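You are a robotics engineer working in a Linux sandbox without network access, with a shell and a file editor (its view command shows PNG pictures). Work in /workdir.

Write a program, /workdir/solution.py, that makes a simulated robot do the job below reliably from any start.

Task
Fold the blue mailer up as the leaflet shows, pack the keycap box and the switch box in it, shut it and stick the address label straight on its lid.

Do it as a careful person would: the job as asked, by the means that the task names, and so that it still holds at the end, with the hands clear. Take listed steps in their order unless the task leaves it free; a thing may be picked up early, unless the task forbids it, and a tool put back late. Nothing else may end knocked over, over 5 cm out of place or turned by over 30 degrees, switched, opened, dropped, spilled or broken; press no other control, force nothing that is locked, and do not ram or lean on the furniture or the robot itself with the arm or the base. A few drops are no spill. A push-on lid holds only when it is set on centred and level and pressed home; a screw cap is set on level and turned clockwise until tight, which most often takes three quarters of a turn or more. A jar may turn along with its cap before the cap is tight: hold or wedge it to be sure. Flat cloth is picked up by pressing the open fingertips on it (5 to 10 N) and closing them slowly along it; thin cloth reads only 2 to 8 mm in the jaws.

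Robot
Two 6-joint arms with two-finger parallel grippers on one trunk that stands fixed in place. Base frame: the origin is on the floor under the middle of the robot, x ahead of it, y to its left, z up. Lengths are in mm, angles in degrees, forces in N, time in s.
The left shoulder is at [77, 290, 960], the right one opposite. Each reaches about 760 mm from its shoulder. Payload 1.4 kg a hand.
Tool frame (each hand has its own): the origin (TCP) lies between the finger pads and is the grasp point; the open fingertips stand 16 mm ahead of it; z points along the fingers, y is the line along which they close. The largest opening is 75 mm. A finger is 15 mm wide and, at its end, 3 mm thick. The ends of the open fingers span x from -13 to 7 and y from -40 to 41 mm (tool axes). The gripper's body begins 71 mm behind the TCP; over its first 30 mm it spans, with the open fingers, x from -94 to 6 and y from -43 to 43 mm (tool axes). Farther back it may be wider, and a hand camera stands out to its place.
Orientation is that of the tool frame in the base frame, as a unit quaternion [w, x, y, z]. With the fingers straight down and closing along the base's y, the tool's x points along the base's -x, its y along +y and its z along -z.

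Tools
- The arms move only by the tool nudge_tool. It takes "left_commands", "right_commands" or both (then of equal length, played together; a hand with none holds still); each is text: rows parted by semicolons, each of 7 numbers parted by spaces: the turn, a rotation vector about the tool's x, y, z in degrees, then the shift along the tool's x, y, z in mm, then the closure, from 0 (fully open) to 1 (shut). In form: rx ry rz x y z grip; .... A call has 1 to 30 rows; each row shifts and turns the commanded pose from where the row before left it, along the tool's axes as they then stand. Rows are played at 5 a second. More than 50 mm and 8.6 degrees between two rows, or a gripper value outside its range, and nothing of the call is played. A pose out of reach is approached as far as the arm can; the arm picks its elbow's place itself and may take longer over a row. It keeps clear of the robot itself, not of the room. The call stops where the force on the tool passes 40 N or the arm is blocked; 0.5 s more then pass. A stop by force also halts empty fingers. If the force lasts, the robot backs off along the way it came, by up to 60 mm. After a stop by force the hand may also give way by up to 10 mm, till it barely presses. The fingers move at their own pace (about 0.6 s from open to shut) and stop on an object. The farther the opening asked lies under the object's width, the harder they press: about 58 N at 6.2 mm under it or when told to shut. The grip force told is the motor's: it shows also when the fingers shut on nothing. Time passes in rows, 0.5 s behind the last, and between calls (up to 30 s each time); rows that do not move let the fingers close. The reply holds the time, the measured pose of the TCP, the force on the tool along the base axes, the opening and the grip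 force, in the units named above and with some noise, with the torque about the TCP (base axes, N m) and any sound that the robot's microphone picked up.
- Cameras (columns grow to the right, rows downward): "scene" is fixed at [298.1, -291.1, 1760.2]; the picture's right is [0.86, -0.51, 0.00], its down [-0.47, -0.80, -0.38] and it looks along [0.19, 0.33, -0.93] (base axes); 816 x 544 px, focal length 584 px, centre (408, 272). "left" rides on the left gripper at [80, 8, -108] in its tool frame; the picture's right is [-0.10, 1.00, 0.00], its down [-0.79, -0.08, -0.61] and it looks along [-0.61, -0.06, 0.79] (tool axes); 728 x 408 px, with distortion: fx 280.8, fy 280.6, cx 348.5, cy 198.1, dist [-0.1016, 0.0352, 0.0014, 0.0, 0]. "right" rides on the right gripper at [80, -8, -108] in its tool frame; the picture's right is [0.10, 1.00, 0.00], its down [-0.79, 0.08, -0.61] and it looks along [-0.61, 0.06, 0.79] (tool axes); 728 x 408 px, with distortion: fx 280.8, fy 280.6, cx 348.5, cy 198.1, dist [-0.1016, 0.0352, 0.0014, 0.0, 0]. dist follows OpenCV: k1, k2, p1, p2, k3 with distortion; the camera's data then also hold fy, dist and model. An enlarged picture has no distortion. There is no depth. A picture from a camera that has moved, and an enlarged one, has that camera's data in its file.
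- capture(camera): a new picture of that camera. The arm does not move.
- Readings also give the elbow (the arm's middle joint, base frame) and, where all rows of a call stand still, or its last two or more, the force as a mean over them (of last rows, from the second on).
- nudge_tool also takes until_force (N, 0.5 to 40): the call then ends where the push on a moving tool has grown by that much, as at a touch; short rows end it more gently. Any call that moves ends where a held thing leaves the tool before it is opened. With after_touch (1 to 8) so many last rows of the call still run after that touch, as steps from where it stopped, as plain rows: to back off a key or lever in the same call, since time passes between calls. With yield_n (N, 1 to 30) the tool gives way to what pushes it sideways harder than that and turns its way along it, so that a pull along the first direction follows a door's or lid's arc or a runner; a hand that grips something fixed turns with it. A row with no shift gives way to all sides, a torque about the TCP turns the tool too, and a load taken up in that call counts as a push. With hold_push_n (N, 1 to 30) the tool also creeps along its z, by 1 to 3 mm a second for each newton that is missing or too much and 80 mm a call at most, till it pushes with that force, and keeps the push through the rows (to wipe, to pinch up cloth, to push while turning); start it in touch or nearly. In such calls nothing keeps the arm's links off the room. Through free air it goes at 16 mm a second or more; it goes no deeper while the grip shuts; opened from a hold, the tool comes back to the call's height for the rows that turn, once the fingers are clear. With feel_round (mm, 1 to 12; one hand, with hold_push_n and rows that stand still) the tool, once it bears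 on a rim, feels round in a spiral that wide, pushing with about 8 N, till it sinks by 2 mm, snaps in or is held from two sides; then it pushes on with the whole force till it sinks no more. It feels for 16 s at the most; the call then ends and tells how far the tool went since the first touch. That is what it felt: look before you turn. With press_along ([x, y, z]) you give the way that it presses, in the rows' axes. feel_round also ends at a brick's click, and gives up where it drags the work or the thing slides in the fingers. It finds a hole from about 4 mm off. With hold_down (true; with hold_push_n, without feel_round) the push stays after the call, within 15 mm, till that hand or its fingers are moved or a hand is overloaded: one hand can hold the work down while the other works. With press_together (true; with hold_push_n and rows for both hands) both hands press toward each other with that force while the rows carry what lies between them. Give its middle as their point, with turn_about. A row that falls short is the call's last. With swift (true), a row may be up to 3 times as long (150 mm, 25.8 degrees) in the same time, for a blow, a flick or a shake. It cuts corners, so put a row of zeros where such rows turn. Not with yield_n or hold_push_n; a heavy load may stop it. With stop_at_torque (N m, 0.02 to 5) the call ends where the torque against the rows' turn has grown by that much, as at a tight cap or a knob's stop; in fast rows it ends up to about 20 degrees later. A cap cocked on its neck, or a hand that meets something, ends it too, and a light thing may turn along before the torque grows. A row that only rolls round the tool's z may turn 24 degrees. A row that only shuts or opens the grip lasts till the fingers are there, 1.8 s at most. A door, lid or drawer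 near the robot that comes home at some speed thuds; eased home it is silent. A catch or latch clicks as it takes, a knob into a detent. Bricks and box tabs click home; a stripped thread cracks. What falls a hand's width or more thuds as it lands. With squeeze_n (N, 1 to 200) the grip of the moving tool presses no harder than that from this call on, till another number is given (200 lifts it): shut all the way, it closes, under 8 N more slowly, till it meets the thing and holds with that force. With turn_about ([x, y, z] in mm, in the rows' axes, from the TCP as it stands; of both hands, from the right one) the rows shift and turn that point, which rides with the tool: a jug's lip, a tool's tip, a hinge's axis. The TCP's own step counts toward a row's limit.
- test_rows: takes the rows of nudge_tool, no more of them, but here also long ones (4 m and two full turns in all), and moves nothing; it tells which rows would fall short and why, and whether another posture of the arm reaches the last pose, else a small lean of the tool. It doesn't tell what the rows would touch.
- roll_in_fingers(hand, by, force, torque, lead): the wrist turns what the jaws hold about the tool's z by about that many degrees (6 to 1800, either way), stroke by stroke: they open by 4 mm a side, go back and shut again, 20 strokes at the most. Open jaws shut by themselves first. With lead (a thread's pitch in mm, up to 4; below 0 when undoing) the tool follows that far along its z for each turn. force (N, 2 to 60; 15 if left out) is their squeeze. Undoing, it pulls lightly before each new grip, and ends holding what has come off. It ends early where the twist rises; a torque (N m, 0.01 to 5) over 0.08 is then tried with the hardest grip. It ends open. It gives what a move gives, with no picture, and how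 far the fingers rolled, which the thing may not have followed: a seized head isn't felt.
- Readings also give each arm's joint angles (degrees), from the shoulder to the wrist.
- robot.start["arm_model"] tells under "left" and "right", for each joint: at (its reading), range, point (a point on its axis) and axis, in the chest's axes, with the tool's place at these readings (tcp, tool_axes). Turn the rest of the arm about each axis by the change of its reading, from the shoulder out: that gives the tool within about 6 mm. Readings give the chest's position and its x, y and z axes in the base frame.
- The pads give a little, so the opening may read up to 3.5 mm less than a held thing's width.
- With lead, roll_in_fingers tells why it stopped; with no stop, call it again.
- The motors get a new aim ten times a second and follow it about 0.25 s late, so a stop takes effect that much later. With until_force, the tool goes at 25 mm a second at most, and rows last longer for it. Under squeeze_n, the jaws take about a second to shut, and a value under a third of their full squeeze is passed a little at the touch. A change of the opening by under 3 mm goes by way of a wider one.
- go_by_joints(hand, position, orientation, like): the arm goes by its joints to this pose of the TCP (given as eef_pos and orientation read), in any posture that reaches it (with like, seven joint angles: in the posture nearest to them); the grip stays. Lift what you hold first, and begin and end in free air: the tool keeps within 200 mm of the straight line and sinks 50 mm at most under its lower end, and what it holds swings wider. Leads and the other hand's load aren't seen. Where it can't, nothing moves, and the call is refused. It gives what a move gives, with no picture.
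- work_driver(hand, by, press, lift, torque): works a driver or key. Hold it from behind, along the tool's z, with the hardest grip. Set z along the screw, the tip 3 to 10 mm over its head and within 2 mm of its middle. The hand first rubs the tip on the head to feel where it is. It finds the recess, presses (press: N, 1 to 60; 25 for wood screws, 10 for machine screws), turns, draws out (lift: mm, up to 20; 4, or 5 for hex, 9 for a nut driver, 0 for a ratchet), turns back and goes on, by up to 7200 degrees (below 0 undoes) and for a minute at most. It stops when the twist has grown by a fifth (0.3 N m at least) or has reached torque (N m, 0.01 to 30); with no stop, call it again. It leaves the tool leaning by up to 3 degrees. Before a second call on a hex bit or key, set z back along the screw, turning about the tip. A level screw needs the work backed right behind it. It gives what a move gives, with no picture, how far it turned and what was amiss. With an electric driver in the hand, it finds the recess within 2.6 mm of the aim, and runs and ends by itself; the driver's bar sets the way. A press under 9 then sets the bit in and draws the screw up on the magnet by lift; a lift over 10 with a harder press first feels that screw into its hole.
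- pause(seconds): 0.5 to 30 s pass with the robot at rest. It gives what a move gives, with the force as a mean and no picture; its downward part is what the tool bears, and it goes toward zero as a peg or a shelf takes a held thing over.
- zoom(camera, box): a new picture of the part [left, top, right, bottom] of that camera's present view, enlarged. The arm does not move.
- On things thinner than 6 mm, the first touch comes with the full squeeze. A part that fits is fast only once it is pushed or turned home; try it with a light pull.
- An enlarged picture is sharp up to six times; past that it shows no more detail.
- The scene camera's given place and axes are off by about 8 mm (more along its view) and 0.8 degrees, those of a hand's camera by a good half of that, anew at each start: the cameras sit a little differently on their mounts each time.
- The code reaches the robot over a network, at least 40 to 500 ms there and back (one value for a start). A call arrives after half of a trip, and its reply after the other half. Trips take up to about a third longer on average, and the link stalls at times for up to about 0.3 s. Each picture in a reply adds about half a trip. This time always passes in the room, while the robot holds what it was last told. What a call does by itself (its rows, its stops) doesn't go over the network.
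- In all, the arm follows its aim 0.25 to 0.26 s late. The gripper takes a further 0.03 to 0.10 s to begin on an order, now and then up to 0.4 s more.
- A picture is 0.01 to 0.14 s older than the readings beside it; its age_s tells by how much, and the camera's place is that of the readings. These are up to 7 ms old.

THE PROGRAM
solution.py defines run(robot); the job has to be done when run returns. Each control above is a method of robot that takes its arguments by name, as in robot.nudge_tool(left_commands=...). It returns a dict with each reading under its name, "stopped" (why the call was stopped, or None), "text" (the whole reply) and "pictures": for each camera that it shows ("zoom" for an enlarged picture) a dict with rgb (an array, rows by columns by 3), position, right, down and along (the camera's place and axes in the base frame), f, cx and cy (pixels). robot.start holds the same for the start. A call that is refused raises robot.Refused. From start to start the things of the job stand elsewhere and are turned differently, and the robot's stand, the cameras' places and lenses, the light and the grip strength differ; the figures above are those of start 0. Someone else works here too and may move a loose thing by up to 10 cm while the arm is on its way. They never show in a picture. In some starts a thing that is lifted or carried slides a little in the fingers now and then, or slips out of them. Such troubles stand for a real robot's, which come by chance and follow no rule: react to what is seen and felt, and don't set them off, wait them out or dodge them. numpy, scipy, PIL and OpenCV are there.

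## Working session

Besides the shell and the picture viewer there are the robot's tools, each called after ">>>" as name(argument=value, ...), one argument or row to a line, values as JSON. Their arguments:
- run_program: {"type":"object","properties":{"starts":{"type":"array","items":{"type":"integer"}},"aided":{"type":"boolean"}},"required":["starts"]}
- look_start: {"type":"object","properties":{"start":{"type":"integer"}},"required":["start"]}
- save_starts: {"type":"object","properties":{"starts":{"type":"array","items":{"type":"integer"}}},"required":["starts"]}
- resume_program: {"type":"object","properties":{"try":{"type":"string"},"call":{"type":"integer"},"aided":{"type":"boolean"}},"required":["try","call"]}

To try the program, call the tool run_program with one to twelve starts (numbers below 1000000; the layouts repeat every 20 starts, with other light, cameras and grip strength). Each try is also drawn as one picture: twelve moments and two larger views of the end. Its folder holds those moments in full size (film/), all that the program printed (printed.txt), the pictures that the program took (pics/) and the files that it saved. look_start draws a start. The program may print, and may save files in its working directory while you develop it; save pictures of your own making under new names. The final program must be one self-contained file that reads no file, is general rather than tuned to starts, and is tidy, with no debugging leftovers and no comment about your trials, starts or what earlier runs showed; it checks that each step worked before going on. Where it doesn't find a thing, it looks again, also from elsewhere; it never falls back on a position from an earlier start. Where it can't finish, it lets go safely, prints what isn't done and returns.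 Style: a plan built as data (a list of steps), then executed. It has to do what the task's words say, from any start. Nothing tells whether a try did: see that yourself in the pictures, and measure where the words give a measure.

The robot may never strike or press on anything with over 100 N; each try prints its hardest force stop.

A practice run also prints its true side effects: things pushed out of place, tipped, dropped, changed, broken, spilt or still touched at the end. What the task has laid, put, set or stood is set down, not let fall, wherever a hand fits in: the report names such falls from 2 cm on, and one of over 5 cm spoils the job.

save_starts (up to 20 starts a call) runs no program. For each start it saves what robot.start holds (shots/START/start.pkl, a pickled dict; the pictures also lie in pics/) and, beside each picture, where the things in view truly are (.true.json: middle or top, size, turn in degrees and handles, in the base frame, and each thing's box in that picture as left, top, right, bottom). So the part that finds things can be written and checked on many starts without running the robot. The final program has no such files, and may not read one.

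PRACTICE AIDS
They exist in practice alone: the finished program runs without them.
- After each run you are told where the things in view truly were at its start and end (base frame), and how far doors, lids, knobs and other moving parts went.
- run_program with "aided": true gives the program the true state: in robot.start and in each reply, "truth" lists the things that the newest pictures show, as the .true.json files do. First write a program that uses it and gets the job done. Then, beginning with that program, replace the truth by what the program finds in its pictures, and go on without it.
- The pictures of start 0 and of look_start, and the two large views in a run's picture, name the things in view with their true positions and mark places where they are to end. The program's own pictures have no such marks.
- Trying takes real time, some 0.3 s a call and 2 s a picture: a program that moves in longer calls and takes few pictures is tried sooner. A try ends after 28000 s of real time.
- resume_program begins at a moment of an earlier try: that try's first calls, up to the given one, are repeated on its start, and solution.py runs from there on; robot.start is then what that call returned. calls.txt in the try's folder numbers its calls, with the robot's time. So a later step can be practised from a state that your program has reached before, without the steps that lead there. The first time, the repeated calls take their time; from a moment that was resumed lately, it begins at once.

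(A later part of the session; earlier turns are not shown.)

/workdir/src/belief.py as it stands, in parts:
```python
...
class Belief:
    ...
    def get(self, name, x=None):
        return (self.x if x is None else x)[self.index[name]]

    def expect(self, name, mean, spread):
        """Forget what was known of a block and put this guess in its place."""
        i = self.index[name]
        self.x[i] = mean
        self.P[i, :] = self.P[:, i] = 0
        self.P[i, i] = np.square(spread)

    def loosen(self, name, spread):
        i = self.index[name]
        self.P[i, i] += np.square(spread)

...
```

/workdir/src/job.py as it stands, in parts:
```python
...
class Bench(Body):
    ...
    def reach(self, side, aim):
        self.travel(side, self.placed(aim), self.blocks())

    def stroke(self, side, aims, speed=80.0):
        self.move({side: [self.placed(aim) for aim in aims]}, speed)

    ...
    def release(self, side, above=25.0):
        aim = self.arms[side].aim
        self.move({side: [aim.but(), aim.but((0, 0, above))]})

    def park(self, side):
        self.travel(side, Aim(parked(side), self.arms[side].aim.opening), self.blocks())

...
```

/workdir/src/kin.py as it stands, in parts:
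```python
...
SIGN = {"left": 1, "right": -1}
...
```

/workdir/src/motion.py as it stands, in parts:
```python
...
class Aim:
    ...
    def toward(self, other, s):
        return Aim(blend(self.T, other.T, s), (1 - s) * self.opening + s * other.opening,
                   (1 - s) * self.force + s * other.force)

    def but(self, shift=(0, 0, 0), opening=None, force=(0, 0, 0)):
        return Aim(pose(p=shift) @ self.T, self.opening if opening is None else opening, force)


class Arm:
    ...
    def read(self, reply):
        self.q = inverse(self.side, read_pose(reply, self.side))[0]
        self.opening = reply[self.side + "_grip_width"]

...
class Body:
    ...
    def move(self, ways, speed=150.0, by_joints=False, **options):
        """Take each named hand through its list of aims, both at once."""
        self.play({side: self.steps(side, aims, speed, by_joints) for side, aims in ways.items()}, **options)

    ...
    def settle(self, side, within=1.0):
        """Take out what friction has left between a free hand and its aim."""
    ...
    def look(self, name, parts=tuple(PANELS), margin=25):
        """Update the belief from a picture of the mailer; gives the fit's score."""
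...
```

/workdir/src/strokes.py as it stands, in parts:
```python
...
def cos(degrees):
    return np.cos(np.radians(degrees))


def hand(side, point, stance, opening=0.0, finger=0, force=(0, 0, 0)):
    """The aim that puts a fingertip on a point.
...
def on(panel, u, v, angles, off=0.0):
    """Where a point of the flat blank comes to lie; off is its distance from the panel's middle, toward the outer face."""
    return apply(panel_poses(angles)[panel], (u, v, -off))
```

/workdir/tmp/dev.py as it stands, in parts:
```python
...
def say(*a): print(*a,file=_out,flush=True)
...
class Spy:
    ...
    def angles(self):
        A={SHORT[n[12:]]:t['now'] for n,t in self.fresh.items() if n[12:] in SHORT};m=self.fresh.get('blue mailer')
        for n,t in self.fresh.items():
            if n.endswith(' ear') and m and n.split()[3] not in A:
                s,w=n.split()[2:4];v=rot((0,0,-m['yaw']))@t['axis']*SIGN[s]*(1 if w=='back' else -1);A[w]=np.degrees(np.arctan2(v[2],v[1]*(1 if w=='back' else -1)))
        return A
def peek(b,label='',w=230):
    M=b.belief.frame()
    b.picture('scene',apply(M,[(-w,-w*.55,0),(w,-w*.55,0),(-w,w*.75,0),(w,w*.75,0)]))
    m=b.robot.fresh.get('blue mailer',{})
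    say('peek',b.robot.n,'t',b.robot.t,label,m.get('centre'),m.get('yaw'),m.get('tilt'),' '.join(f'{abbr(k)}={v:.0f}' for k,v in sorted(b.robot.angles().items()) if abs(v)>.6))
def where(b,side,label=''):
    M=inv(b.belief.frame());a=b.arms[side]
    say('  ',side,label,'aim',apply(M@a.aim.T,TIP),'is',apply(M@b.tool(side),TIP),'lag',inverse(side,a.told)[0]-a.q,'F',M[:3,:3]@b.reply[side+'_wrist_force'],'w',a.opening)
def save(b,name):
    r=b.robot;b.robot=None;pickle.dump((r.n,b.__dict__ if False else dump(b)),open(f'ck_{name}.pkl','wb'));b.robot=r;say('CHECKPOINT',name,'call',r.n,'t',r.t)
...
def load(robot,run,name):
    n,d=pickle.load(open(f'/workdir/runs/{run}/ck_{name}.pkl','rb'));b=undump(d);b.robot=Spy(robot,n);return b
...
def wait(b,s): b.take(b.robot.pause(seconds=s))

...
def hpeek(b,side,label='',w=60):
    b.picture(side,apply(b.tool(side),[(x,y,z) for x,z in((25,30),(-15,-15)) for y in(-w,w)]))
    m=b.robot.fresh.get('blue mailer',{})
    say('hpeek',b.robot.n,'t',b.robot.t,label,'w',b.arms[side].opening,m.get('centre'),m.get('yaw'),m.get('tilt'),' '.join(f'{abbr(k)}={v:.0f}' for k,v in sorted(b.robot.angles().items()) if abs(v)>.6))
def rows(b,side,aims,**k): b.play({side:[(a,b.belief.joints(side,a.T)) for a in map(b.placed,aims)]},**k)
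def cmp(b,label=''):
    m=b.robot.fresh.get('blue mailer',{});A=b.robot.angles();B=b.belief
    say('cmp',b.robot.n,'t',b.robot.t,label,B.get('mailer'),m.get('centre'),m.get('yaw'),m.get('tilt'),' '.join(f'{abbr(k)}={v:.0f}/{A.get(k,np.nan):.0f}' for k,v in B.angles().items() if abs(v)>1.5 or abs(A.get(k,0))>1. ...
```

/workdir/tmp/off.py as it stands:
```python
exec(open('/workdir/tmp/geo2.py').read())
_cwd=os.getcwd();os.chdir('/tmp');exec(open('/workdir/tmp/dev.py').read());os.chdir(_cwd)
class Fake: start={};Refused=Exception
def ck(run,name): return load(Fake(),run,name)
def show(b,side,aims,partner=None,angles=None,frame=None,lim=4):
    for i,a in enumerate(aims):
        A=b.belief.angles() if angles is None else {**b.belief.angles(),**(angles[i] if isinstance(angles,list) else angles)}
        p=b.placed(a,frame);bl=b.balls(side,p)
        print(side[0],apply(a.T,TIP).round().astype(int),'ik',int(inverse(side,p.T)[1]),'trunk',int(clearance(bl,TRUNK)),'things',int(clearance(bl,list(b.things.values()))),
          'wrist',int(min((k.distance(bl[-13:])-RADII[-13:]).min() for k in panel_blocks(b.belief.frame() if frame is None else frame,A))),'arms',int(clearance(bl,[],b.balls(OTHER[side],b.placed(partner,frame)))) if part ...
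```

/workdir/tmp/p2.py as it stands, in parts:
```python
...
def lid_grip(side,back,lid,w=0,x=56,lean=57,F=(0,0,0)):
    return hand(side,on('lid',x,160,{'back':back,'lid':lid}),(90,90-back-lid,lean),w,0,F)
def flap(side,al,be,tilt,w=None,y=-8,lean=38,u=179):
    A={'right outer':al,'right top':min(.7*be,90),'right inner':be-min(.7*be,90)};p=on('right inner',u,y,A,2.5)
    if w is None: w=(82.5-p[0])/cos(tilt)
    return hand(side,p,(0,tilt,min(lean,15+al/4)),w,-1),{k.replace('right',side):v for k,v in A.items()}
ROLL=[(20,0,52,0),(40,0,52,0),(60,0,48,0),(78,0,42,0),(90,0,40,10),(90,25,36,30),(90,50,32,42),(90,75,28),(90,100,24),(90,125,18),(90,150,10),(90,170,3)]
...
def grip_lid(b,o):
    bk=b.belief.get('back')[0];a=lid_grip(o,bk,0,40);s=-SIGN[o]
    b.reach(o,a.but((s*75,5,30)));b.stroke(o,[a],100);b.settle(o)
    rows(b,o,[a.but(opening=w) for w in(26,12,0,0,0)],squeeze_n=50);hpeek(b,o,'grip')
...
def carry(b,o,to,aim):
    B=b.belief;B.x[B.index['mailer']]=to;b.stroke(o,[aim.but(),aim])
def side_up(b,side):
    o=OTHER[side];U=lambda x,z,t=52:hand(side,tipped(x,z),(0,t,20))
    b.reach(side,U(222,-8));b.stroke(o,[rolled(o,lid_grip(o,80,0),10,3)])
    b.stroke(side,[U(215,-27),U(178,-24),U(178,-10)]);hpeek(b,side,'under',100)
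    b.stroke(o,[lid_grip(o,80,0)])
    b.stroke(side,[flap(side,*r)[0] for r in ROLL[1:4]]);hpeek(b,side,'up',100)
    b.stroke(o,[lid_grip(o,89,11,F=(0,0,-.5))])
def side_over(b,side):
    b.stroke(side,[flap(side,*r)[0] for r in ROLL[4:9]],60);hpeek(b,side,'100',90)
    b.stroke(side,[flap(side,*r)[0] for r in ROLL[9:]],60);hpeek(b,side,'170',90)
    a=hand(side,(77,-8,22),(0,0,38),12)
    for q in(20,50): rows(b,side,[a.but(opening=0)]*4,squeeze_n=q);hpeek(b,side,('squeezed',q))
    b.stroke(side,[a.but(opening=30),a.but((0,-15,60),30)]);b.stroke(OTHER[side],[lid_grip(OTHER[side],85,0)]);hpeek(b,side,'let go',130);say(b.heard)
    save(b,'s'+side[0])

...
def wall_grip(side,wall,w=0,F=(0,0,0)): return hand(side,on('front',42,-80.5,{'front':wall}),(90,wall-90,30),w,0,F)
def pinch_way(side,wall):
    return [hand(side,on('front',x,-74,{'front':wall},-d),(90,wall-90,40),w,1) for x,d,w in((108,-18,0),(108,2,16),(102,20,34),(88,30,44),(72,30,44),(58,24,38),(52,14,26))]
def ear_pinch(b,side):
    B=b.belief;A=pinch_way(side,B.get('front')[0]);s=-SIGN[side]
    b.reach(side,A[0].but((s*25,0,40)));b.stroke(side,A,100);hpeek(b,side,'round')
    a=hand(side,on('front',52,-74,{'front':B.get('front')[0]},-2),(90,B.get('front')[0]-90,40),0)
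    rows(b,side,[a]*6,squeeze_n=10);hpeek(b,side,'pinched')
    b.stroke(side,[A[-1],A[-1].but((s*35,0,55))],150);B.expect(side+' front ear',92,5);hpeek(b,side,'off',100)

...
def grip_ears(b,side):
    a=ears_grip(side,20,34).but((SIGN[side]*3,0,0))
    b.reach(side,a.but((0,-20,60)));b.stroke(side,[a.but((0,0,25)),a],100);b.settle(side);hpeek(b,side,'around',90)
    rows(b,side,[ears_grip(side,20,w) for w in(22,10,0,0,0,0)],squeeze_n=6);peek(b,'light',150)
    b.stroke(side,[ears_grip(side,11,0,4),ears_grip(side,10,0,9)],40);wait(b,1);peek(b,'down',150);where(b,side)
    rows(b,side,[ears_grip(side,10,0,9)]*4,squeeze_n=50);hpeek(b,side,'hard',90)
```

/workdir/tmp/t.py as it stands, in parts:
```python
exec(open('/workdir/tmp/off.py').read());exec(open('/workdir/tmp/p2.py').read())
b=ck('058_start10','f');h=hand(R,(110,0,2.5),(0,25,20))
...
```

View /workdir/tmp/a.png

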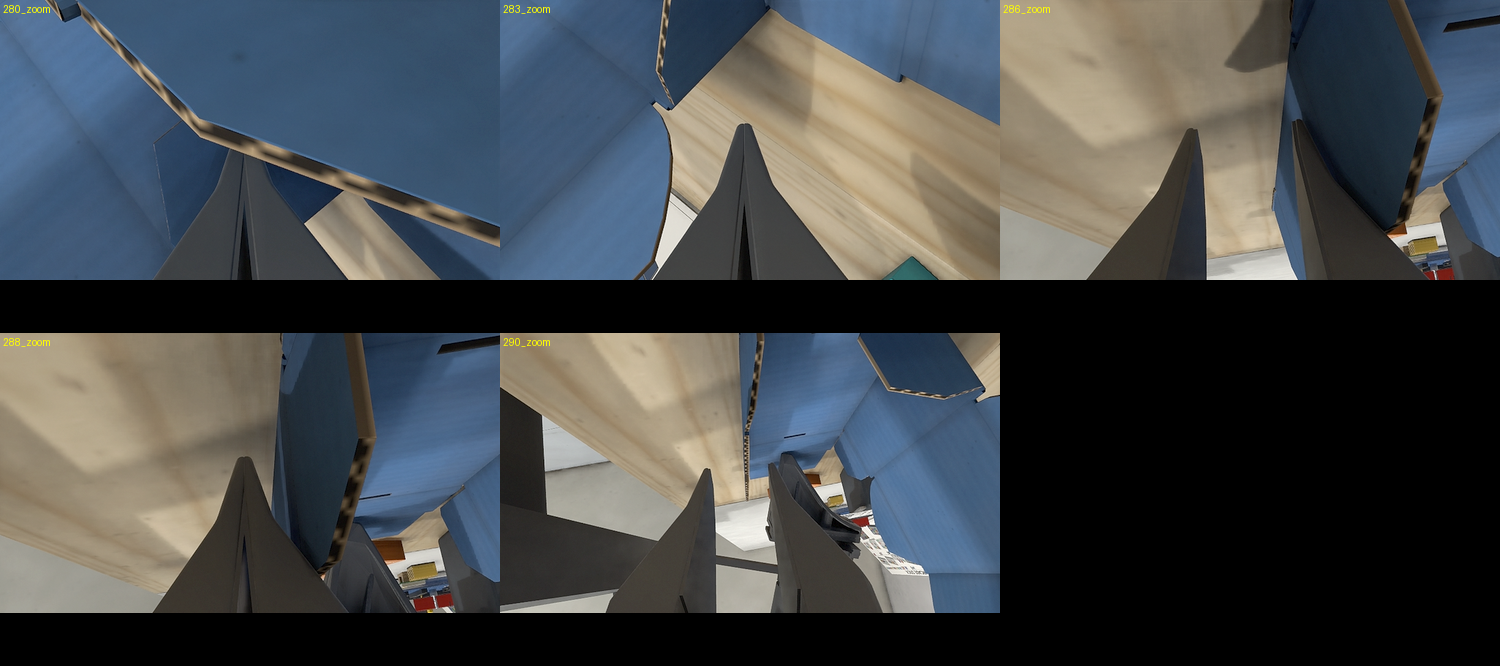

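```bash
cd /workdir && python3 - <<'E'
s=open('tmp/p2.py').read()
s=s.replace("((108,-18,0),(108,2,16),(102,20,34),(88,30,44),(72,30,44),(58,24,38),(52,14,26))","((108,-18,46),(108,2,46),(102,20,46),(88,31,46),(72,32,46),(58,26,46),(52,17,46))")
s=s.replace("b.stroke(side,A,100);hpeek(b,side,'round')","b.stroke(side,A[:3],60);hpeek(b,side,'half');where(b,side);b.stroke(side,A[3:],60);hpeek(b,side,'round');where(b,side)")
s=s.replace("rows(b,side,[a]*6,squeeze_n=10)","rows(b,side,[A[-1].toward(a,k) for k in(.2,.4,.6,.8,1,1,1)],squeeze_n=10)")
s=s.replace("b.stroke(side,[A[-1],A[-1].but((s*35,0,55))],150)","a=a.toward(A[-1],.6);b.stroke(side,[a,a.but((s*35,0,55))],150)")
open('tmp/p2.py','w').write(s)
E
cat > tmp/e29.py <<'E'

def run(robot):
    b=load(robot,'061_start10','e');B=b.belief;side,o=L,R
    ear_pinch(b,side);save(b,'e');assert b.robot.angles()['left front ear']>80
    b.release(R,62);b.park(R);grip_ears(b,L);save(b,'g')
E
./mk tmp/p1.py tmp/p2.py tmp/e29.py
```

```text
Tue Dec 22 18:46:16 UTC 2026
```

>>> resume_program(
  try="061_start10",
  call=231,
  aided=true,
)

```text
start 10: the program crashed; ended at 441 s after 9 calls; force stops 0; side effects: post box right side is still touched; picture: runs/062_start10/film.png
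truly, at the start (base frame, mm): blue mailer middle [302.0, 50.0, 741.0], turned -88.0 degrees; keycap box middle [575.0, 260.0, 748.0], turned -105.0 degrees; blue mailer inside top [306.0, 50.0, 743.0], turned -88.0 degrees; switch box middle [386.0, -183.0, 748.0], turned -41.0 degrees; address label middle [466.0, -133.0, 815.0], turned -86.0 degrees; blue mailer left back ear middle [377.0, 151.0, 741.0], turned to 0.0 degrees (shut 90.0, open 0.0); blue mailer left wall top middle [298.0, 191.0, 741.0], turned to -0.0 degrees (shut 90.0, open 0.0); blue mailer left outer wall middle [299.0, 159.0, 741.0], turned to -0.0 degrees (shut 90.0, open 0.0); blue mailer left inner wall middle [297.0, 222.0, 741.0], turned to -0.0 degrees (shut 90.0, open 0.0); blue mailer right inner wall middle [307.0, -121.0, 741.0], turned to -0.0 degrees (shut 90.0, open 0.0); blue mailer right wall top middle [306.0, -90.0, 741.0], turned to -0.0 degrees (shut 90.0, open 0.0); label feeder middle [509.0, -130.0, 777.0], turned -86.0 degrees; blue mailer left lid wing middle [456.0, 145.0, 741.0], turned to 0.0 degrees (shut 90.0, open 0.0); blue mailer right outer wall middle [305.0, -59.0, 741.0], turned to -0.0 degrees (shut 90.0, open 0.0); blue mailer right back ear middle [383.0, -46.0, 741.0], turned to 0.0 degrees (shut 90.0, open 0.0); blue mailer left front ear middle [222.0, 147.0, 741.0], turned to -0.0 degrees (shut 90.0, open 0.0)
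truly, at the end (base frame, mm): blue mailer middle [381.0, 87.0, 741.0], turned -94.0 degrees; keycap box middle [575.0, 260.0, 748.0], turned -105.0 degrees; blue mailer inside top [384.0, 87.0, 743.0], turned -94.0 degrees; switch box middle [386.0, -183.0, 748.0], turned -41.0 degrees; address label middle [466.0, -133.0, 815.0], turned -86.0 degrees; blue mailer right outer wall middle [373.0, -21.0, 741.0], turned to -0.1 degrees (shut 90.0, open 0.0); blue mailer right wall top middle [370.0, -53.0, 742.0], turned to 1.2 degrees (shut 90.0, open 0.0); blue mailer right front ear middle [319.0, -7.0, 768.0], turned to -0.3 degrees (shut 90.0, open 0.0); blue mailer right inner wall middle [368.0, -84.0, 742.0], turned to -0.0 degrees (shut 90.0, open 0.0); blue mailer left front ear middle [337.0, 190.0, 769.0], turned to 8.2 degrees (shut 90.0, open 0.0); blue mailer right back ear middle [430.0, -15.0, 768.0], turned to -0.8 degrees (shut 90.0, open 0.0); blue mailer front wall middle [327.0, 91.0, 769.0], turned to 82.7 degrees (shut 90.0, open 0.0); blue mailer left outer wall middle [388.0, 196.0, 742.0], turned to -0.0 degrees (shut 90.0, open 0.0); blue mailer right lid wing middle [448.0, -7.0, 845.0], turned to 0.9 degrees (shut 90.0, open 0.0); blue mailer left back ear middle [422.0, 165.0, 773.0], turned to 82.0 degrees (shut 90.0, open 0.0); blue mailer left wall top middle [391.0, 228.0, 742.0], turned to 0.5 degrees (shut 90.0, open 0.0)
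truly, parts that move: blue mailer left back ear turns from 90 (shut) to 0 (open) degrees: 0 at the start, -0.9 to 141.2 on the way, 82 at the end; blue mailer left wall top turns from 90 (shut) to 0 (open) degrees: -0 at the start, -0 to 0.5 on the way, 0.5 at the end; blue mailer left outer wall turns from 90 (shut) to 0 (open) degrees: -0 at the start, -0.1 to 0.1 on the way, -0 at the end; blue mailer left inner wall turns from 90 (shut) to 0 (open) degrees: -0 at the start, -0 to 0.1 on the way, 0.1 at the end; blue mailer right inner wall turns from 90 (shut) to 0 (open) degrees: -0 at the start, -0 to -0 on the way, -0 at the end; blue mailer right wall top turns from 90 (shut) to 0 (open) degrees: -0 at the start, -0 to 1.3 on the way, 1.2 at the end; blue mailer left lid wing turns from 90 (shut) to 0 (open) degrees: 0 at the start, 0 to 0.7 on the way, 0.7 at the end; blue mailer right outer wall turns from 90 (shut) to 0 (open) degrees: -0 at the start, -0.1 to -0 on the way, -0.1 at the end
Traceback (most recent call last):
  File "solution.py", line 1055, in run
    ear_pinch(b,side);save(b,'e');assert b.robot.angles()['left front ear']>80
                                         ^^^^^^^^^^^^^^^^^^^^^^^^^^^^^^^^^^^^^
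AssertionError
```

```bash
cd /workdir && ./last 9 3 500
```

```text
runs/062_start10
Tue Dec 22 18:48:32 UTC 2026
hpeek 234 t 432.2 half w 45.9 [379.0, 88.0, 742.0] -93.0 0 back=77 front=91 LBE=82 LFE=13 RBE=-1 RT=1
   left  aim [-102.   -56.3   23. ] is [-105.6  -60.5   20.4] lag [ 0.8  0.3 -0.9  0.1  0.3  0.7] F [-1.6 -3.5  0.2] w 45.9
hpeek 236 t 435.1 round w 45.9 [380.0, 87.0, 742.0] -94.0 0 back=77 front=96 LBE=82 LFE=8 RBE=-1 RT=1 RW=1
   left  aim [-52.  -59.3  22.6] is [-60.6 -65.   17. ] lag [ 0.6 -0.6 -0.1 -1.5 -1.1  0.5] F [-1.2  3.1 -1.5] w 45.9
hpeek 238 t 438.0 pinched w 15.5 [380.0, 87.0, 741.0] -94.0 0 back=77 front=87 LBE=82 LFE=8 RBE=-1 RT=1 RW=1
hpeek 240 t 440.5 off w 27.7 [381.0, 87.0, 741.0] -94.0 0 back=77 front=83 LBE=82 LFE=8 RBE=-1 RT=1 RW=1
CHECKPOINT e call 240 t 440.5
```

View /workdir/tmp/a.png

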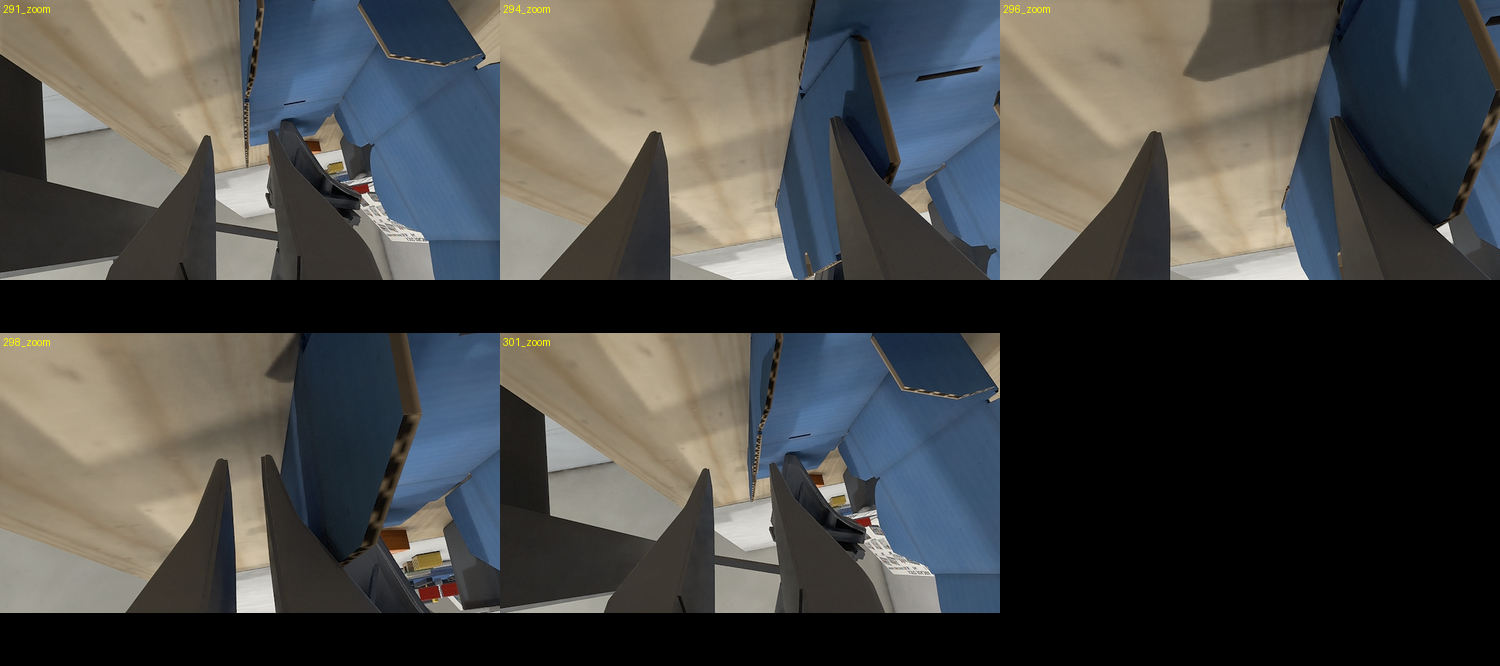

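```bash
cd /workdir && cat >> tmp/p2.py <<'E'

def ear_aims(side,which,wall,top=155):
    s={'back':1,'front':-1}[which];out=[];angs=[];name=f'right {which} ear'
    for a in (-25,0,25,50,75,100,125,top):
        A={which:wall+(a>0)*5*max(cos(a),-.3),name:a};k=max(a,0)/top
        st=(0,42+14*k,15+10*k) if s>0 else (0,35+15*k,15-5*k)
        p=on(name,109,s*72,A,4);n=on(name,109,s*72,A,3)-p
        out.append(hand(side,p,st,force=n*(a>0)*1.0));angs.append({which:A[which],name.replace('right',side):max(a,0)})
    return out,angs
def ear(b,side,which,hold=4):
    B=b.belief;A,an=ear_aims(side,which,B.get(which)[0]);out=-SIGN[side]
    b.reach(side,A[0].but((out*35,0,30)));b.stroke(side,A,80);wait(b,hold);hpeek(b,side,which);where(b,side)
    b.stroke(side,[a.but() for a in A[6:2:-1]]+[A[3].but((out*30,0,40))],150);B.expect(f'{side} {which} ear',90,5);hpeek(b,side,'off')
E
cat > tmp/e29.py <<'E'

def run(robot):
    b=load(robot,'062_start10','e');B=b.belief;side,o=L,R
    B.loosen('mailer',(8,8,4));B.expect('left front ear',8,3);B.expect('back',77,1);b.look('scene');cmp(b);b.look(L);cmp(b)
    ear(b,side,'front');save(b,'e');assert b.robot.angles()['left front ear']>80
    b.release(R,62);b.park(R);grip_ears(b,L);save(b,'g')
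E
cat > tmp/t.py <<'E'
exec(open('/workdir/tmp/off.py').read());exec(open('/workdir/tmp/p2.py').read())
b=ck('058_start10','f');h=hand(R,(110,0,2.5),(0,25,20))
for w in('front','back'):
  A,an=ear_aims(L,w,82);show(b,L,A,h,[{'front':83,'left back ear':90,**a} for a in an])
E
python3 tmp/t.py; ./mk tmp/p1.py tmp/p2.py tmp/e29.py
```

```text
l [-104  -71   19] ik 28 trunk 17 things 161 wrist 68 arms 208 LFE:-4.1f1d28
l [-109  -57   21] ik 31 trunk 30 things 149 wrist 72 arms 210 LFE:-3.8f1d28
l [-108  -42   22] ik 36 trunk 47 things 134 wrist 74 arms 206 LFE:-3.8f-1d28
l [-101  -30   23] ik 40 trunk 60 things 121 wrist 78 arms 197 LFE:-1.2f-1d10
l [-89 -23  25] ik 42 trunk 68 things 114 wrist 70 arms 185 LFE:0.5f-1d10
l [-75 -22  26] ik 42 trunk 71 things 109 wrist 61 arms 172 LFE:-0.1f-1d10 LW:3.7f-1d68
l [-62 -26  26] ik 42 trunk 68 things 109 wrist 54 arms 159 LFE:-1.0f-1d10 LW:0.8f-1d68
l [-49 -37  24] ik 39 trunk 59 things 115 wrist 49 arms 149 LFE:-2.3f-1d10 LW:2.0f-1d68
l [-104   71   19] ik 46 trunk 158 things 48 wrist 50 arms 208 LBE:0.4f-1d28
l [-109   57   21] ik 46 trunk 145 things 56 wrist 54 arms 210 LBE:-4.1f-1d28
l [-108   42   22] ik 44 trunk 127 things 66 wrist 57 arms 205 LBE:-3.9f-1d28
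l [-101   30   23] ik 42 trunk 112 things 75 wrist 57 arms 197 LBE:-2.0f-1d10
l [-89  23  25] ik 41 trunk 102 things 82 wrist 56 arms 185 LBE:-0.9f-1d10
l [-75  22  26] ik 40 trunk 98 things 85 wrist 52 arms 171 LBE:0.2f-1d10
l [-62  26  26] ik 39 trunk 100 things 83 wrist 44 arms 158 LBE:0.3f-1d10 LW:-0.5body
l [-49  37  24] ik 39 trunk 108 things 73 wrist 32 arms 148 LBE:-1.0f-1d10 LW:-7.5body
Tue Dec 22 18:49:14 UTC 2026
```

>>> resume_program(
  try="062_start10",
  call=240,
  aided=true,
)

```text
start 10: the program crashed; ended at 457 s after 8 calls; force stops 0; side effects: post box right side is still touched; picture: runs/063_start10/film.png
truly, at the start (base frame, mm): blue mailer middle [302.0, 50.0, 741.0], turned -88.0 degrees; keycap box middle [575.0, 260.0, 748.0], turned -105.0 degrees; blue mailer inside top [306.0, 50.0, 743.0], turned -88.0 degrees; switch box middle [386.0, -183.0, 748.0], turned -41.0 degrees; address label middle [466.0, -133.0, 815.0], turned -86.0 degrees; blue mailer left back ear middle [377.0, 151.0, 741.0], turned to 0.0 degrees (shut 90.0, open 0.0); blue mailer left wall top middle [298.0, 191.0, 741.0], turned to -0.0 degrees (shut 90.0, open 0.0); blue mailer left outer wall middle [299.0, 159.0, 741.0], turned to -0.0 degrees (shut 90.0, open 0.0); blue mailer left inner wall middle [297.0, 222.0, 741.0], turned to -0.0 degrees (shut 90.0, open 0.0); blue mailer right inner wall middle [307.0, -121.0, 741.0], turned to -0.0 degrees (shut 90.0, open 0.0); blue mailer right wall top middle [306.0, -90.0, 741.0], turned to -0.0 degrees (shut 90.0, open 0.0); label feeder middle [509.0, -130.0, 777.0], turned -86.0 degrees; blue mailer left lid wing middle [456.0, 145.0, 741.0], turned to 0.0 degrees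 (shut 90.0, open 0.0); blue mailer right outer wall middle [305.0, -59.0, 741.0], turned to -0.0 degrees (shut 90.0, open 0.0); blue mailer right back ear middle [383.0, -46.0, 741.0], turned to 0.0 degrees (shut 90.0, open 0.0); blue mailer left front ear middle [222.0, 147.0, 741.0], turned to -0.0 degrees (shut 90.0, open 0.0)
truly, at the end (base frame, mm): blue mailer middle [397.0, 84.0, 742.0], turned -102.0 degrees; keycap box middle [575.0, 260.0, 748.0], turned -105.0 degrees; blue mailer inside top [401.0, 83.0, 743.0], turned -102.0 degrees; switch box middle [386.0, -183.0, 748.0], turned -41.0 degrees; address label middle [466.0, -133.0, 815.0], turned -86.0 degrees; blue mailer right outer wall middle [375.0, -23.0, 741.0], turned to -0.0 degrees (shut 90.0, open 0.0); blue mailer right wall top middle [369.0, -54.0, 742.0], turned to 1.2 degrees (shut 90.0, open 0.0); blue mailer right front ear middle [324.0, -2.0, 768.0], turned to -0.3 degrees (shut 90.0, open 0.0); blue mailer right inner wall middle [363.0, -85.0, 742.0], turned to -0.0 degrees (shut 90.0, open 0.0); blue mailer left front ear middle [369.0, 190.0, 769.0], turned to 13.0 degrees (shut 90.0, open 0.0); blue mailer right back ear middle [433.0, -25.0, 768.0], turned to -0.8 degrees (shut 90.0, open 0.0); blue mailer left wall top middle [425.0, 222.0, 742.0], turned to 1.3 degrees (shut 90.0, open 0.0); blue mailer left outer wall middle [419.0, 190.0, 742.0], turned to -0.1 degrees (shut 90.0, open 0.0); blue mailer left inner wall middle [431.0, 252.0, 743.0], turned to 1.3 degrees (shut 90.0, open 0.0); blue mailer right lid wing middle [452.0, -19.0, 845.0], turned to 0.9 degrees (shut 90.0, open 0.0); blue mailer left back ear middle [448.0, 155.0, 773.0], turned to 81.9 degrees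 (shut 90.0, open 0.0)
truly, parts that move: blue mailer left back ear turns from 90 (shut) to 0 (open) degrees: 0 at the start, 0 to 82 on the way, 81.9 at the end; blue mailer left wall top turns from 90 (shut) to 0 (open) degrees: -0 at the start, -0 to 1.6 on the way, 1.3 at the end; blue mailer left outer wall turns from 90 (shut) to 0 (open) degrees: -0 at the start, -3.7 to -0 on the way, -0.1 at the end; blue mailer left inner wall turns from 90 (shut) to 0 (open) degrees: -0 at the start, -0 to 1.3 on the way, 1.3 at the end; blue mailer right inner wall turns from 90 (shut) to 0 (open) degrees: -0 at the start, -0 to -0 on the way, -0 at the end; blue mailer right wall top turns from 90 (shut) to 0 (open) degrees: -0 at the start, -0 to 1.2 on the way, 1.2 at the end; blue mailer left lid wing turns from 90 (shut) to 0 (open) degrees: 0 at the start, 0 to 0 on the way, 0 at the end; blue mailer right outer wall turns from 90 (shut) to 0 (open) degrees: -0 at the start, -0.1 to 1 on the way, -0 at the end
Traceback (most recent call last):
  File "solution.py", line 1069, in run
    ear(b,side,'front');save(b,'e');assert b.robot.angles()['left front ear']>80
                                           ^^^^^^^^^^^^^^^^^^^^^^^^^^^^^^^^^^^^^
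AssertionError
```

```bash
cd /workdir && ./last 6 3 500
```

```text
runs/063_start10
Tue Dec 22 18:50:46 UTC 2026
cmp 241 t 0  [384.7  89.1 -94.1] [381.0, 87.0, 741.0] -94.0 0 front=83/83 back=77/77 tuck=23/nan LFE=8/8 LBE=80/82
cmp 242 t 0  [384.8  89.3 -94.1] [381.0, 87.0, 741.0] -94.0 0 front=83/83 back=77/77 tuck=23/nan LFE=8/8 LBE=80/82
hpeek 246 t 453.4 front w 0.0 [394.0, 84.0, 743.0] -100.0 1 back=77 front=107 LBE=82 LFE=18 LO=-4 LT=2 RBE=-1 RO=1 RT=1 RW=1
   left  aim [-49.4 -36.7  23.8] is [-51.7 -46.5  21.5] lag [ 0.9  0.7  0.  -1.1 -0.9  0.5] F [-2.   0.7  2.9] w 0.0
hpeek 248 t 456.2 off w 0.0 [397.0, 84.0, 742.0] -102.0 0 back=76 front=83 LBE=82 LFE=13 LI=1 LT=1 RBE=-1 RT=1 RW=1
CHECKPOINT e call 248 t 456.2
```

View /workdir/tmp/a.png

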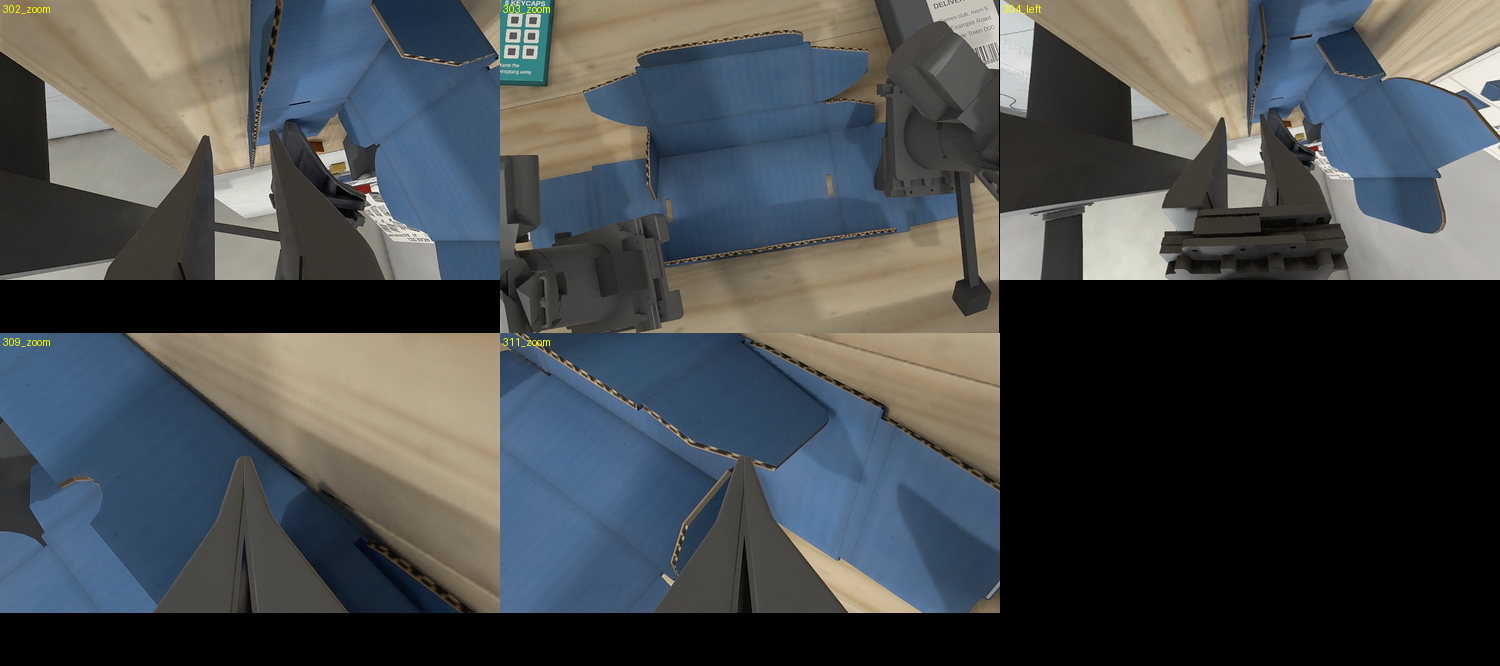

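```bash
cd /workdir && python3 - <<'E'
s=open('tmp/p2.py').read()
s=s.replace("""st=(0,42+14*k,15+10*k) if s>0 else (0,35+15*k,15-5*k)
        p=on(name,109,s*72,A,4);n=on(name,109,s*72,A,3)-p""","""st=(0,48+10*k,12+13*k) if s>0 else (0,48+4*k,20-8*k)
        p=on(name,109,s*65,A,4);n=on(name,109,s*65,A,3)-p""").replace("(a>0)*5*max","(a>0)*(s>0)*3*max")
s+='''
def grip_wall(b,o):
    a=wall_grip(o,b.belief.get('front')[0],34);s=-SIGN[o]
    b.reach(o,a.but((s*25,-6,50)));b.stroke(o,[a],100);b.settle(o)
    rows(b,o,[a.but(opening=w) for w in(22,10,0,0,0)],squeeze_n=50);hpeek(b,o,'grip')
'''
open('tmp/p2.py','w').write(s)
E
cat > tmp/e29.py <<'E'

def run(robot):
    b=load(robot,'063_start10','e');B=b.belief;side,o=L,R
    b.release(R,62);B.expect('mailer',(400,85,-102),(5,5,2));B.expect('left front ear',13,3);b.look('scene');cmp(b)
    b.stroke(L,[hand(L,(160,0,90),(0,30,15))]);grip_wall(b,o);carry(b,o,(392,108,-90),wall_grip(o,84,F=(0,0,-4)))
    ear(b,side,'front');assert b.robot.angles()['left front ear']>84;ear(b,side,'back')
    a=wall_grip(o,84,30);b.stroke(o,[a,a.but((25,0,55))]);save(b,'e')
    grip_lid(b,o);side_up(b,L);save(b,'u');side_over(b,L)
E
python3 tmp/t.py; ./mk tmp/p1.py tmp/p2.py tmp/e29.py
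```

```text
l [-104  -70   12] ik 24 trunk 10 things 162 wrist 68 arms 209 LFE:-2.7f-1d28
l [-109  -56   14] ik 27 trunk 23 things 150 wrist 72 arms 210 LFE:-3.9f-1d28
l [-108  -43   16] ik 32 trunk 39 things 135 wrist 74 arms 206 LFE:-3.3f-1d28
l [-101  -31   17] ik 36 trunk 53 things 122 wrist 75 arms 197 LFE:-0.7f-1d10
l [-89 -23  19] ik 38 trunk 63 things 112 wrist 75 arms 184 LFE:0.6f-1d10
l [-75 -20  19] ik 38 trunk 67 things 107 wrist 70 arms 171 LFE:-0.8f-1d10
l [-62 -24  18] ik 38 trunk 65 things 106 wrist 62 arms 158 LFE:-1.5f-1d10 LW:3.1f-1d68
l [-49 -35  17] ik 37 trunk 57 things 114 wrist 55 arms 148 LFE:-2.1f-1d10 LW:2.1f-1d68
l [-104   70   12] ik 39 trunk 163 things 33 wrist 61 arms 208 LBE:0.1f-1d46
l [-109   56   14] ik 39 trunk 150 things 41 wrist 64 arms 209 LBE:-3.9f-1d28
l [-108   42   15] ik 38 trunk 131 things 54 wrist 65 arms 205 LBE:-3.1f-1d28
l [-101   30   17] ik 37 trunk 116 things 65 wrist 64 arms 197 LBE:-1.9f-1d10
l [-89  23  18] ik 36 trunk 104 things 73 wrist 60 arms 184 LBE:-0.9f-1d10
l [-75  21  19] ik 36 trunk 99 things 78 wrist 54 arms 171 LBE:0.5f-1d10
l [-62  24  19] ik 36 trunk 99 things 77 wrist 45 arms 158 LBE:0.2f-1d10 LW:1.8body
l [-49  36  17] ik 37 trunk 107 things 68 wrist 33 arms 147 LBE:-0.8f-1d10 LW:-5.6body
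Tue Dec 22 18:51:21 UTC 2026
```

>>> resume_program(
  try="063_start10",
  call=248,
  aided=true,
)

```text
start 10: the program ran to its end; ended at 542 s after 48 calls; force stops 0; side effects: post box lid is still touched; post box flap is still touched; post box right dust is still touched; post box left inner is still touched; picture: runs/064_start10/film.png
truly, at the start (base frame, mm): blue mailer middle [302.0, 50.0, 741.0], turned -88.0 degrees; keycap box middle [575.0, 260.0, 748.0], turned -105.0 degrees; blue mailer inside top [306.0, 50.0, 743.0], turned -88.0 degrees; switch box middle [386.0, -183.0, 748.0], turned -41.0 degrees; address label middle [466.0, -133.0, 815.0], turned -86.0 degrees; blue mailer left back ear middle [377.0, 151.0, 741.0], turned to 0.0 degrees (shut 90.0, open 0.0); blue mailer left wall top middle [298.0, 191.0, 741.0], turned to -0.0 degrees (shut 90.0, open 0.0); blue mailer left outer wall middle [299.0, 159.0, 741.0], turned to -0.0 degrees (shut 90.0, open 0.0); blue mailer left inner wall middle [297.0, 222.0, 741.0], turned to -0.0 degrees (shut 90.0, open 0.0); blue mailer right inner wall middle [307.0, -121.0, 741.0], turned to -0.0 degrees (shut 90.0, open 0.0); blue mailer right wall top middle [306.0, -90.0, 741.0], turned to -0.0 degrees (shut 90.0, open 0.0); label feeder middle [509.0, -130.0, 777.0], turned -86.0 degrees; blue mailer left lid wing middle [456.0, 145.0, 741.0], turned to 0.0 degrees (shut 90.0, open 0.0); blue mailer right outer wall middle [305.0, -59.0, 741.0], turned to -0.0 degrees (shut 90.0, open 0.0); blue mailer right back ear middle [383.0, -46.0, 741.0], turned to 0.0 degrees (shut 90.0, open 0.0); blue mailer left front ear middle [222.0, 147.0, 741.0], turned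 to -0.0 degrees (shut 90.0, open 0.0)
truly, at the end (base frame, mm): blue mailer middle [388.0, 106.0, 742.0], turned -90.0 degrees; keycap box middle [575.0, 260.0, 748.0], turned -105.0 degrees; blue mailer inside top [392.0, 106.0, 743.0], turned -90.0 degrees; switch box middle [386.0, -183.0, 748.0], turned -41.0 degrees; address label middle [466.0, -133.0, 815.0], turned -86.0 degrees; blue mailer right lid wing middle [448.0, 16.0, 847.0], turned to -0.1 degrees (shut 90.0, open 0.0); blue mailer left inner wall middle [388.0, 191.0, 807.0], turned to 47.6 degrees (shut 90.0, open 0.0); blue mailer left wall top middle [388.0, 218.0, 792.0], turned to 53.4 degrees (shut 90.0, open 0.0); blue mailer left front ear middle [356.0, 184.0, 772.0], turned to 88.0 degrees (shut 90.0, open 0.0); blue mailer lid middle [448.0, 105.0, 847.0], turned to 0.4 degrees (shut 90.0, open 0.0); blue mailer left outer wall middle [388.0, 203.0, 766.0], turned to 54.9 degrees (shut 90.0, open 0.0); blue mailer tuck flap middle [451.0, 105.0, 921.0], turned to 6.8 degrees (shut 90.0, open 0.0); blue mailer left back ear middle [419.0, 183.0, 771.0], turned to 87.9 degrees (shut 90.0, open 0.0); blue mailer left lid wing middle [448.0, 195.0, 848.0], turned to -1.2 degrees (shut 90.0, open 0.0); blue mailer right back ear middle [441.0, 7.0, 768.0], turned to -0.8 degrees (shut 90.0, open 0.0); blue mailer front wall middle [334.0, 106.0, 770.0], turned to 82.6 degrees (shut 90.0, open 0.0)
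truly, parts that move: blue mailer left back ear turns from 90 (shut) to 0 (open) degrees: 0 at the start, 0 to 148.4 on the way, 87.9 at the end; blue mailer left wall top turns from 90 (shut) to 0 (open) degrees: -0 at the start, -0 to 88.7 on the way, 53.4 at the end; blue mailer left outer wall turns from 90 (shut) to 0 (open) degrees: -0 at the start, -3.7 to 90.4 on the way, 54.9 at the end; blue mailer left inner wall turns from 90 (shut) to 0 (open) degrees: -0 at the start, -0 to 82.7 on the way, 47.6 at the end; blue mailer right inner wall turns from 90 (shut) to 0 (open) degrees: -0 at the start, -0 to -0 on the way, -0 at the end; blue mailer right wall top turns from 90 (shut) to 0 (open) degrees: -0 at the start, -0 to 1.2 on the way, 1.1 at the end; blue mailer left lid wing turns from 90 (shut) to 0 (open) degrees: 0 at the start, -6.4 to 0.7 on the way, -1.2 at the end; blue mailer right outer wall turns from 90 (shut) to 0 (open) degrees: -0 at the start, -0.1 to 2.8 on the way, 0.9 at the end
```

```bash
cd /workdir && ./last 6 3 500
```

```text
runs/064_start10
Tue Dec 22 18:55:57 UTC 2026
cmp 250 t 458.8  [ 401.1   85.5 -101.6] [397.0, 84.0, 742.0] -102.0 0 front=83/83 back=77/76 tuck=23/nan LFE=13/13 LBE=80/82
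hpeek 256 t 468.5 grip w 2.5 [397.0, 84.0, 742.0] -102.0 0 back=76 front=83 LBE=82 LFE=13 LI=1 LT=1 LW=1 RBE=-1 RT=1
hpeek 261 t 481.0 front w 0.0 [388.0, 105.0, 741.0] -90.0 0 back=76 front=84 LBE=82 LFE=165 LI=1 LT=1 RBE=-1 RT=1
   left  aim [-49.4 -35.2  16.5] is [-51.4 -36.5  14.5] lag [ 0.8  0.5  0.7  0.3 -1.   1. ] F [-1.7  1.   1.8] w 0.0
hpeek 263 t 483.9 off w 0.0 [388.0, 105.0, 741.0] -90.0 0 back=76 front=84 LBE=82 LFE=97 LI=1 LT=1 RBE=-1 RT=1
hpeek 267 t 496.0 back w 0.0 [388.0, 105.0, 741.0] -90.0 0 back=70 front=84 LBE=148 LFE=97 LI=1 LT=1 lid=1
   left  aim [-49.4  37.3  18.2] is [-50.6  35.8  18.4] lag [ 0.5  0.8  0.1 -1.6  1.1  0.7] F [-2.4  0.5  2.8] w 0.0
hpeek 269 t 499.5 off w 0.0 [388.0, 105.0, 741.0] -90.0 0 back=70 front=84 LBE=88 LFE=97 LI=1 LT=1 RBE=-1 RT=1
CHECKPOINT e call 270 t 502.1
hpeek 277 t 511.2 grip w 2.3 [386.0, 104.0, 742.0] -90.0 0 back=76 front=83 LBE=88 LFE=97 LI=1 LT=1 RBE=-1 tuck=7
hpeek 281 t 517.2 under w 0.0 [387.0, 105.0, 763.0] -90.0 10 back=78 front=82 LBE=88 LFE=97 LI=1 LO=2 LT=1 lid=2 RBE=-1 RO=3 tuck=7
hpeek 284 t 522.5 up w 0.0 [387.0, 103.0, 742.0] -90.0 0 back=78 front=82 LBE=88 LFE=97 LI=6 LO=69 LT=7 lid=1 RBE=-1 tuck=7
CHECKPOINT u call 285 t 525.4
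hpeek 287 t 529.0 100 w 48.0 [393.0, 101.0, 741.0] -91.0 0 back=91 front=82 LBE=90 LFE=97 LI=9 LO=90 LT=82 LW=-1 lid=8 RBE=-1 tuck=7
hpeek 289 t 532.5 170 w 17.2 [393.0, 101.0, 741.0] -91.0 0 back=91 front=83 LBE=89 LFE=90 LI=75 LO=89 LT=89 LW=-1 lid=8 tuck=7
hpeek 291 t 534.6 ('squeezed', 20) w 16.4 [393.0, 102.0, 741.0] -91.0 0 back=91 front=83 LBE=89 LFE=89 LI=77 LO=89 LT=88 LW=-1 lid=8 tuck=7
hpeek 293 t 536.8 ('squeezed', 50) w 15.5 [393.0, 102.0, 741.0] -91.0 0 back=91 front=83 LBE=90 LFE=90 LI=83 LO=90 LT=83 LW=-1 lid=8 tuck=7
hpeek 296 t 541.8 let go w 30.6 [388.0, 106.0, 742.0] -90.0 0 back=85 front=83 LBE=88 LFE=88 LI=48 LO=55 LT=53 LW=-1 RBE=-1 tuck=7

CHECKPOINT sl call 296 t 541.8
```

```bash
cd /workdir && cat >> tmp/p2.py <<'E'

def side_over(b,side):
    b.stroke(side,[flap(side,*r)[0] for r in ROLL[4:]],60)
    a=hand(side,(76,0,11),(0,0,35),24);b.stroke(side,[a.but((SIGN[side]*4,0,0))],60);hpeek(b,side,'low',90);where(b,side)
    for q in(20,50,200):
        rows(b,side,[a.but(opening=0)]*6,squeeze_n=q);hpeek(b,side,('squeezed',q))
        if b.heard: break
        rows(b,side,[a.but(opening=b.arms[side].opening+5)]*2)
    say(b.heard);b.heard='';save(b,'s'+side[0])
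E
cat > tmp/e29.py <<'E'

def run(robot):
    b=load(robot,'064_start10','u');B=b.belief;side,o=L,R
    side_over(b,L)
    a=b.arms[L].aim;b.move({L:[a.but(opening=30)]});a=lid_grip(R,85,0,40);b.stroke(R,[lid_grip(R,85,0),a,a.but((75,0,30))]);hpeek(b,L,'open',100);peek(b,'',150);save(b,'o')
E
./mk tmp/p1.py tmp/p2.py tmp/e29.py
```

```text
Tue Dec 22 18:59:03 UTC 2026
```

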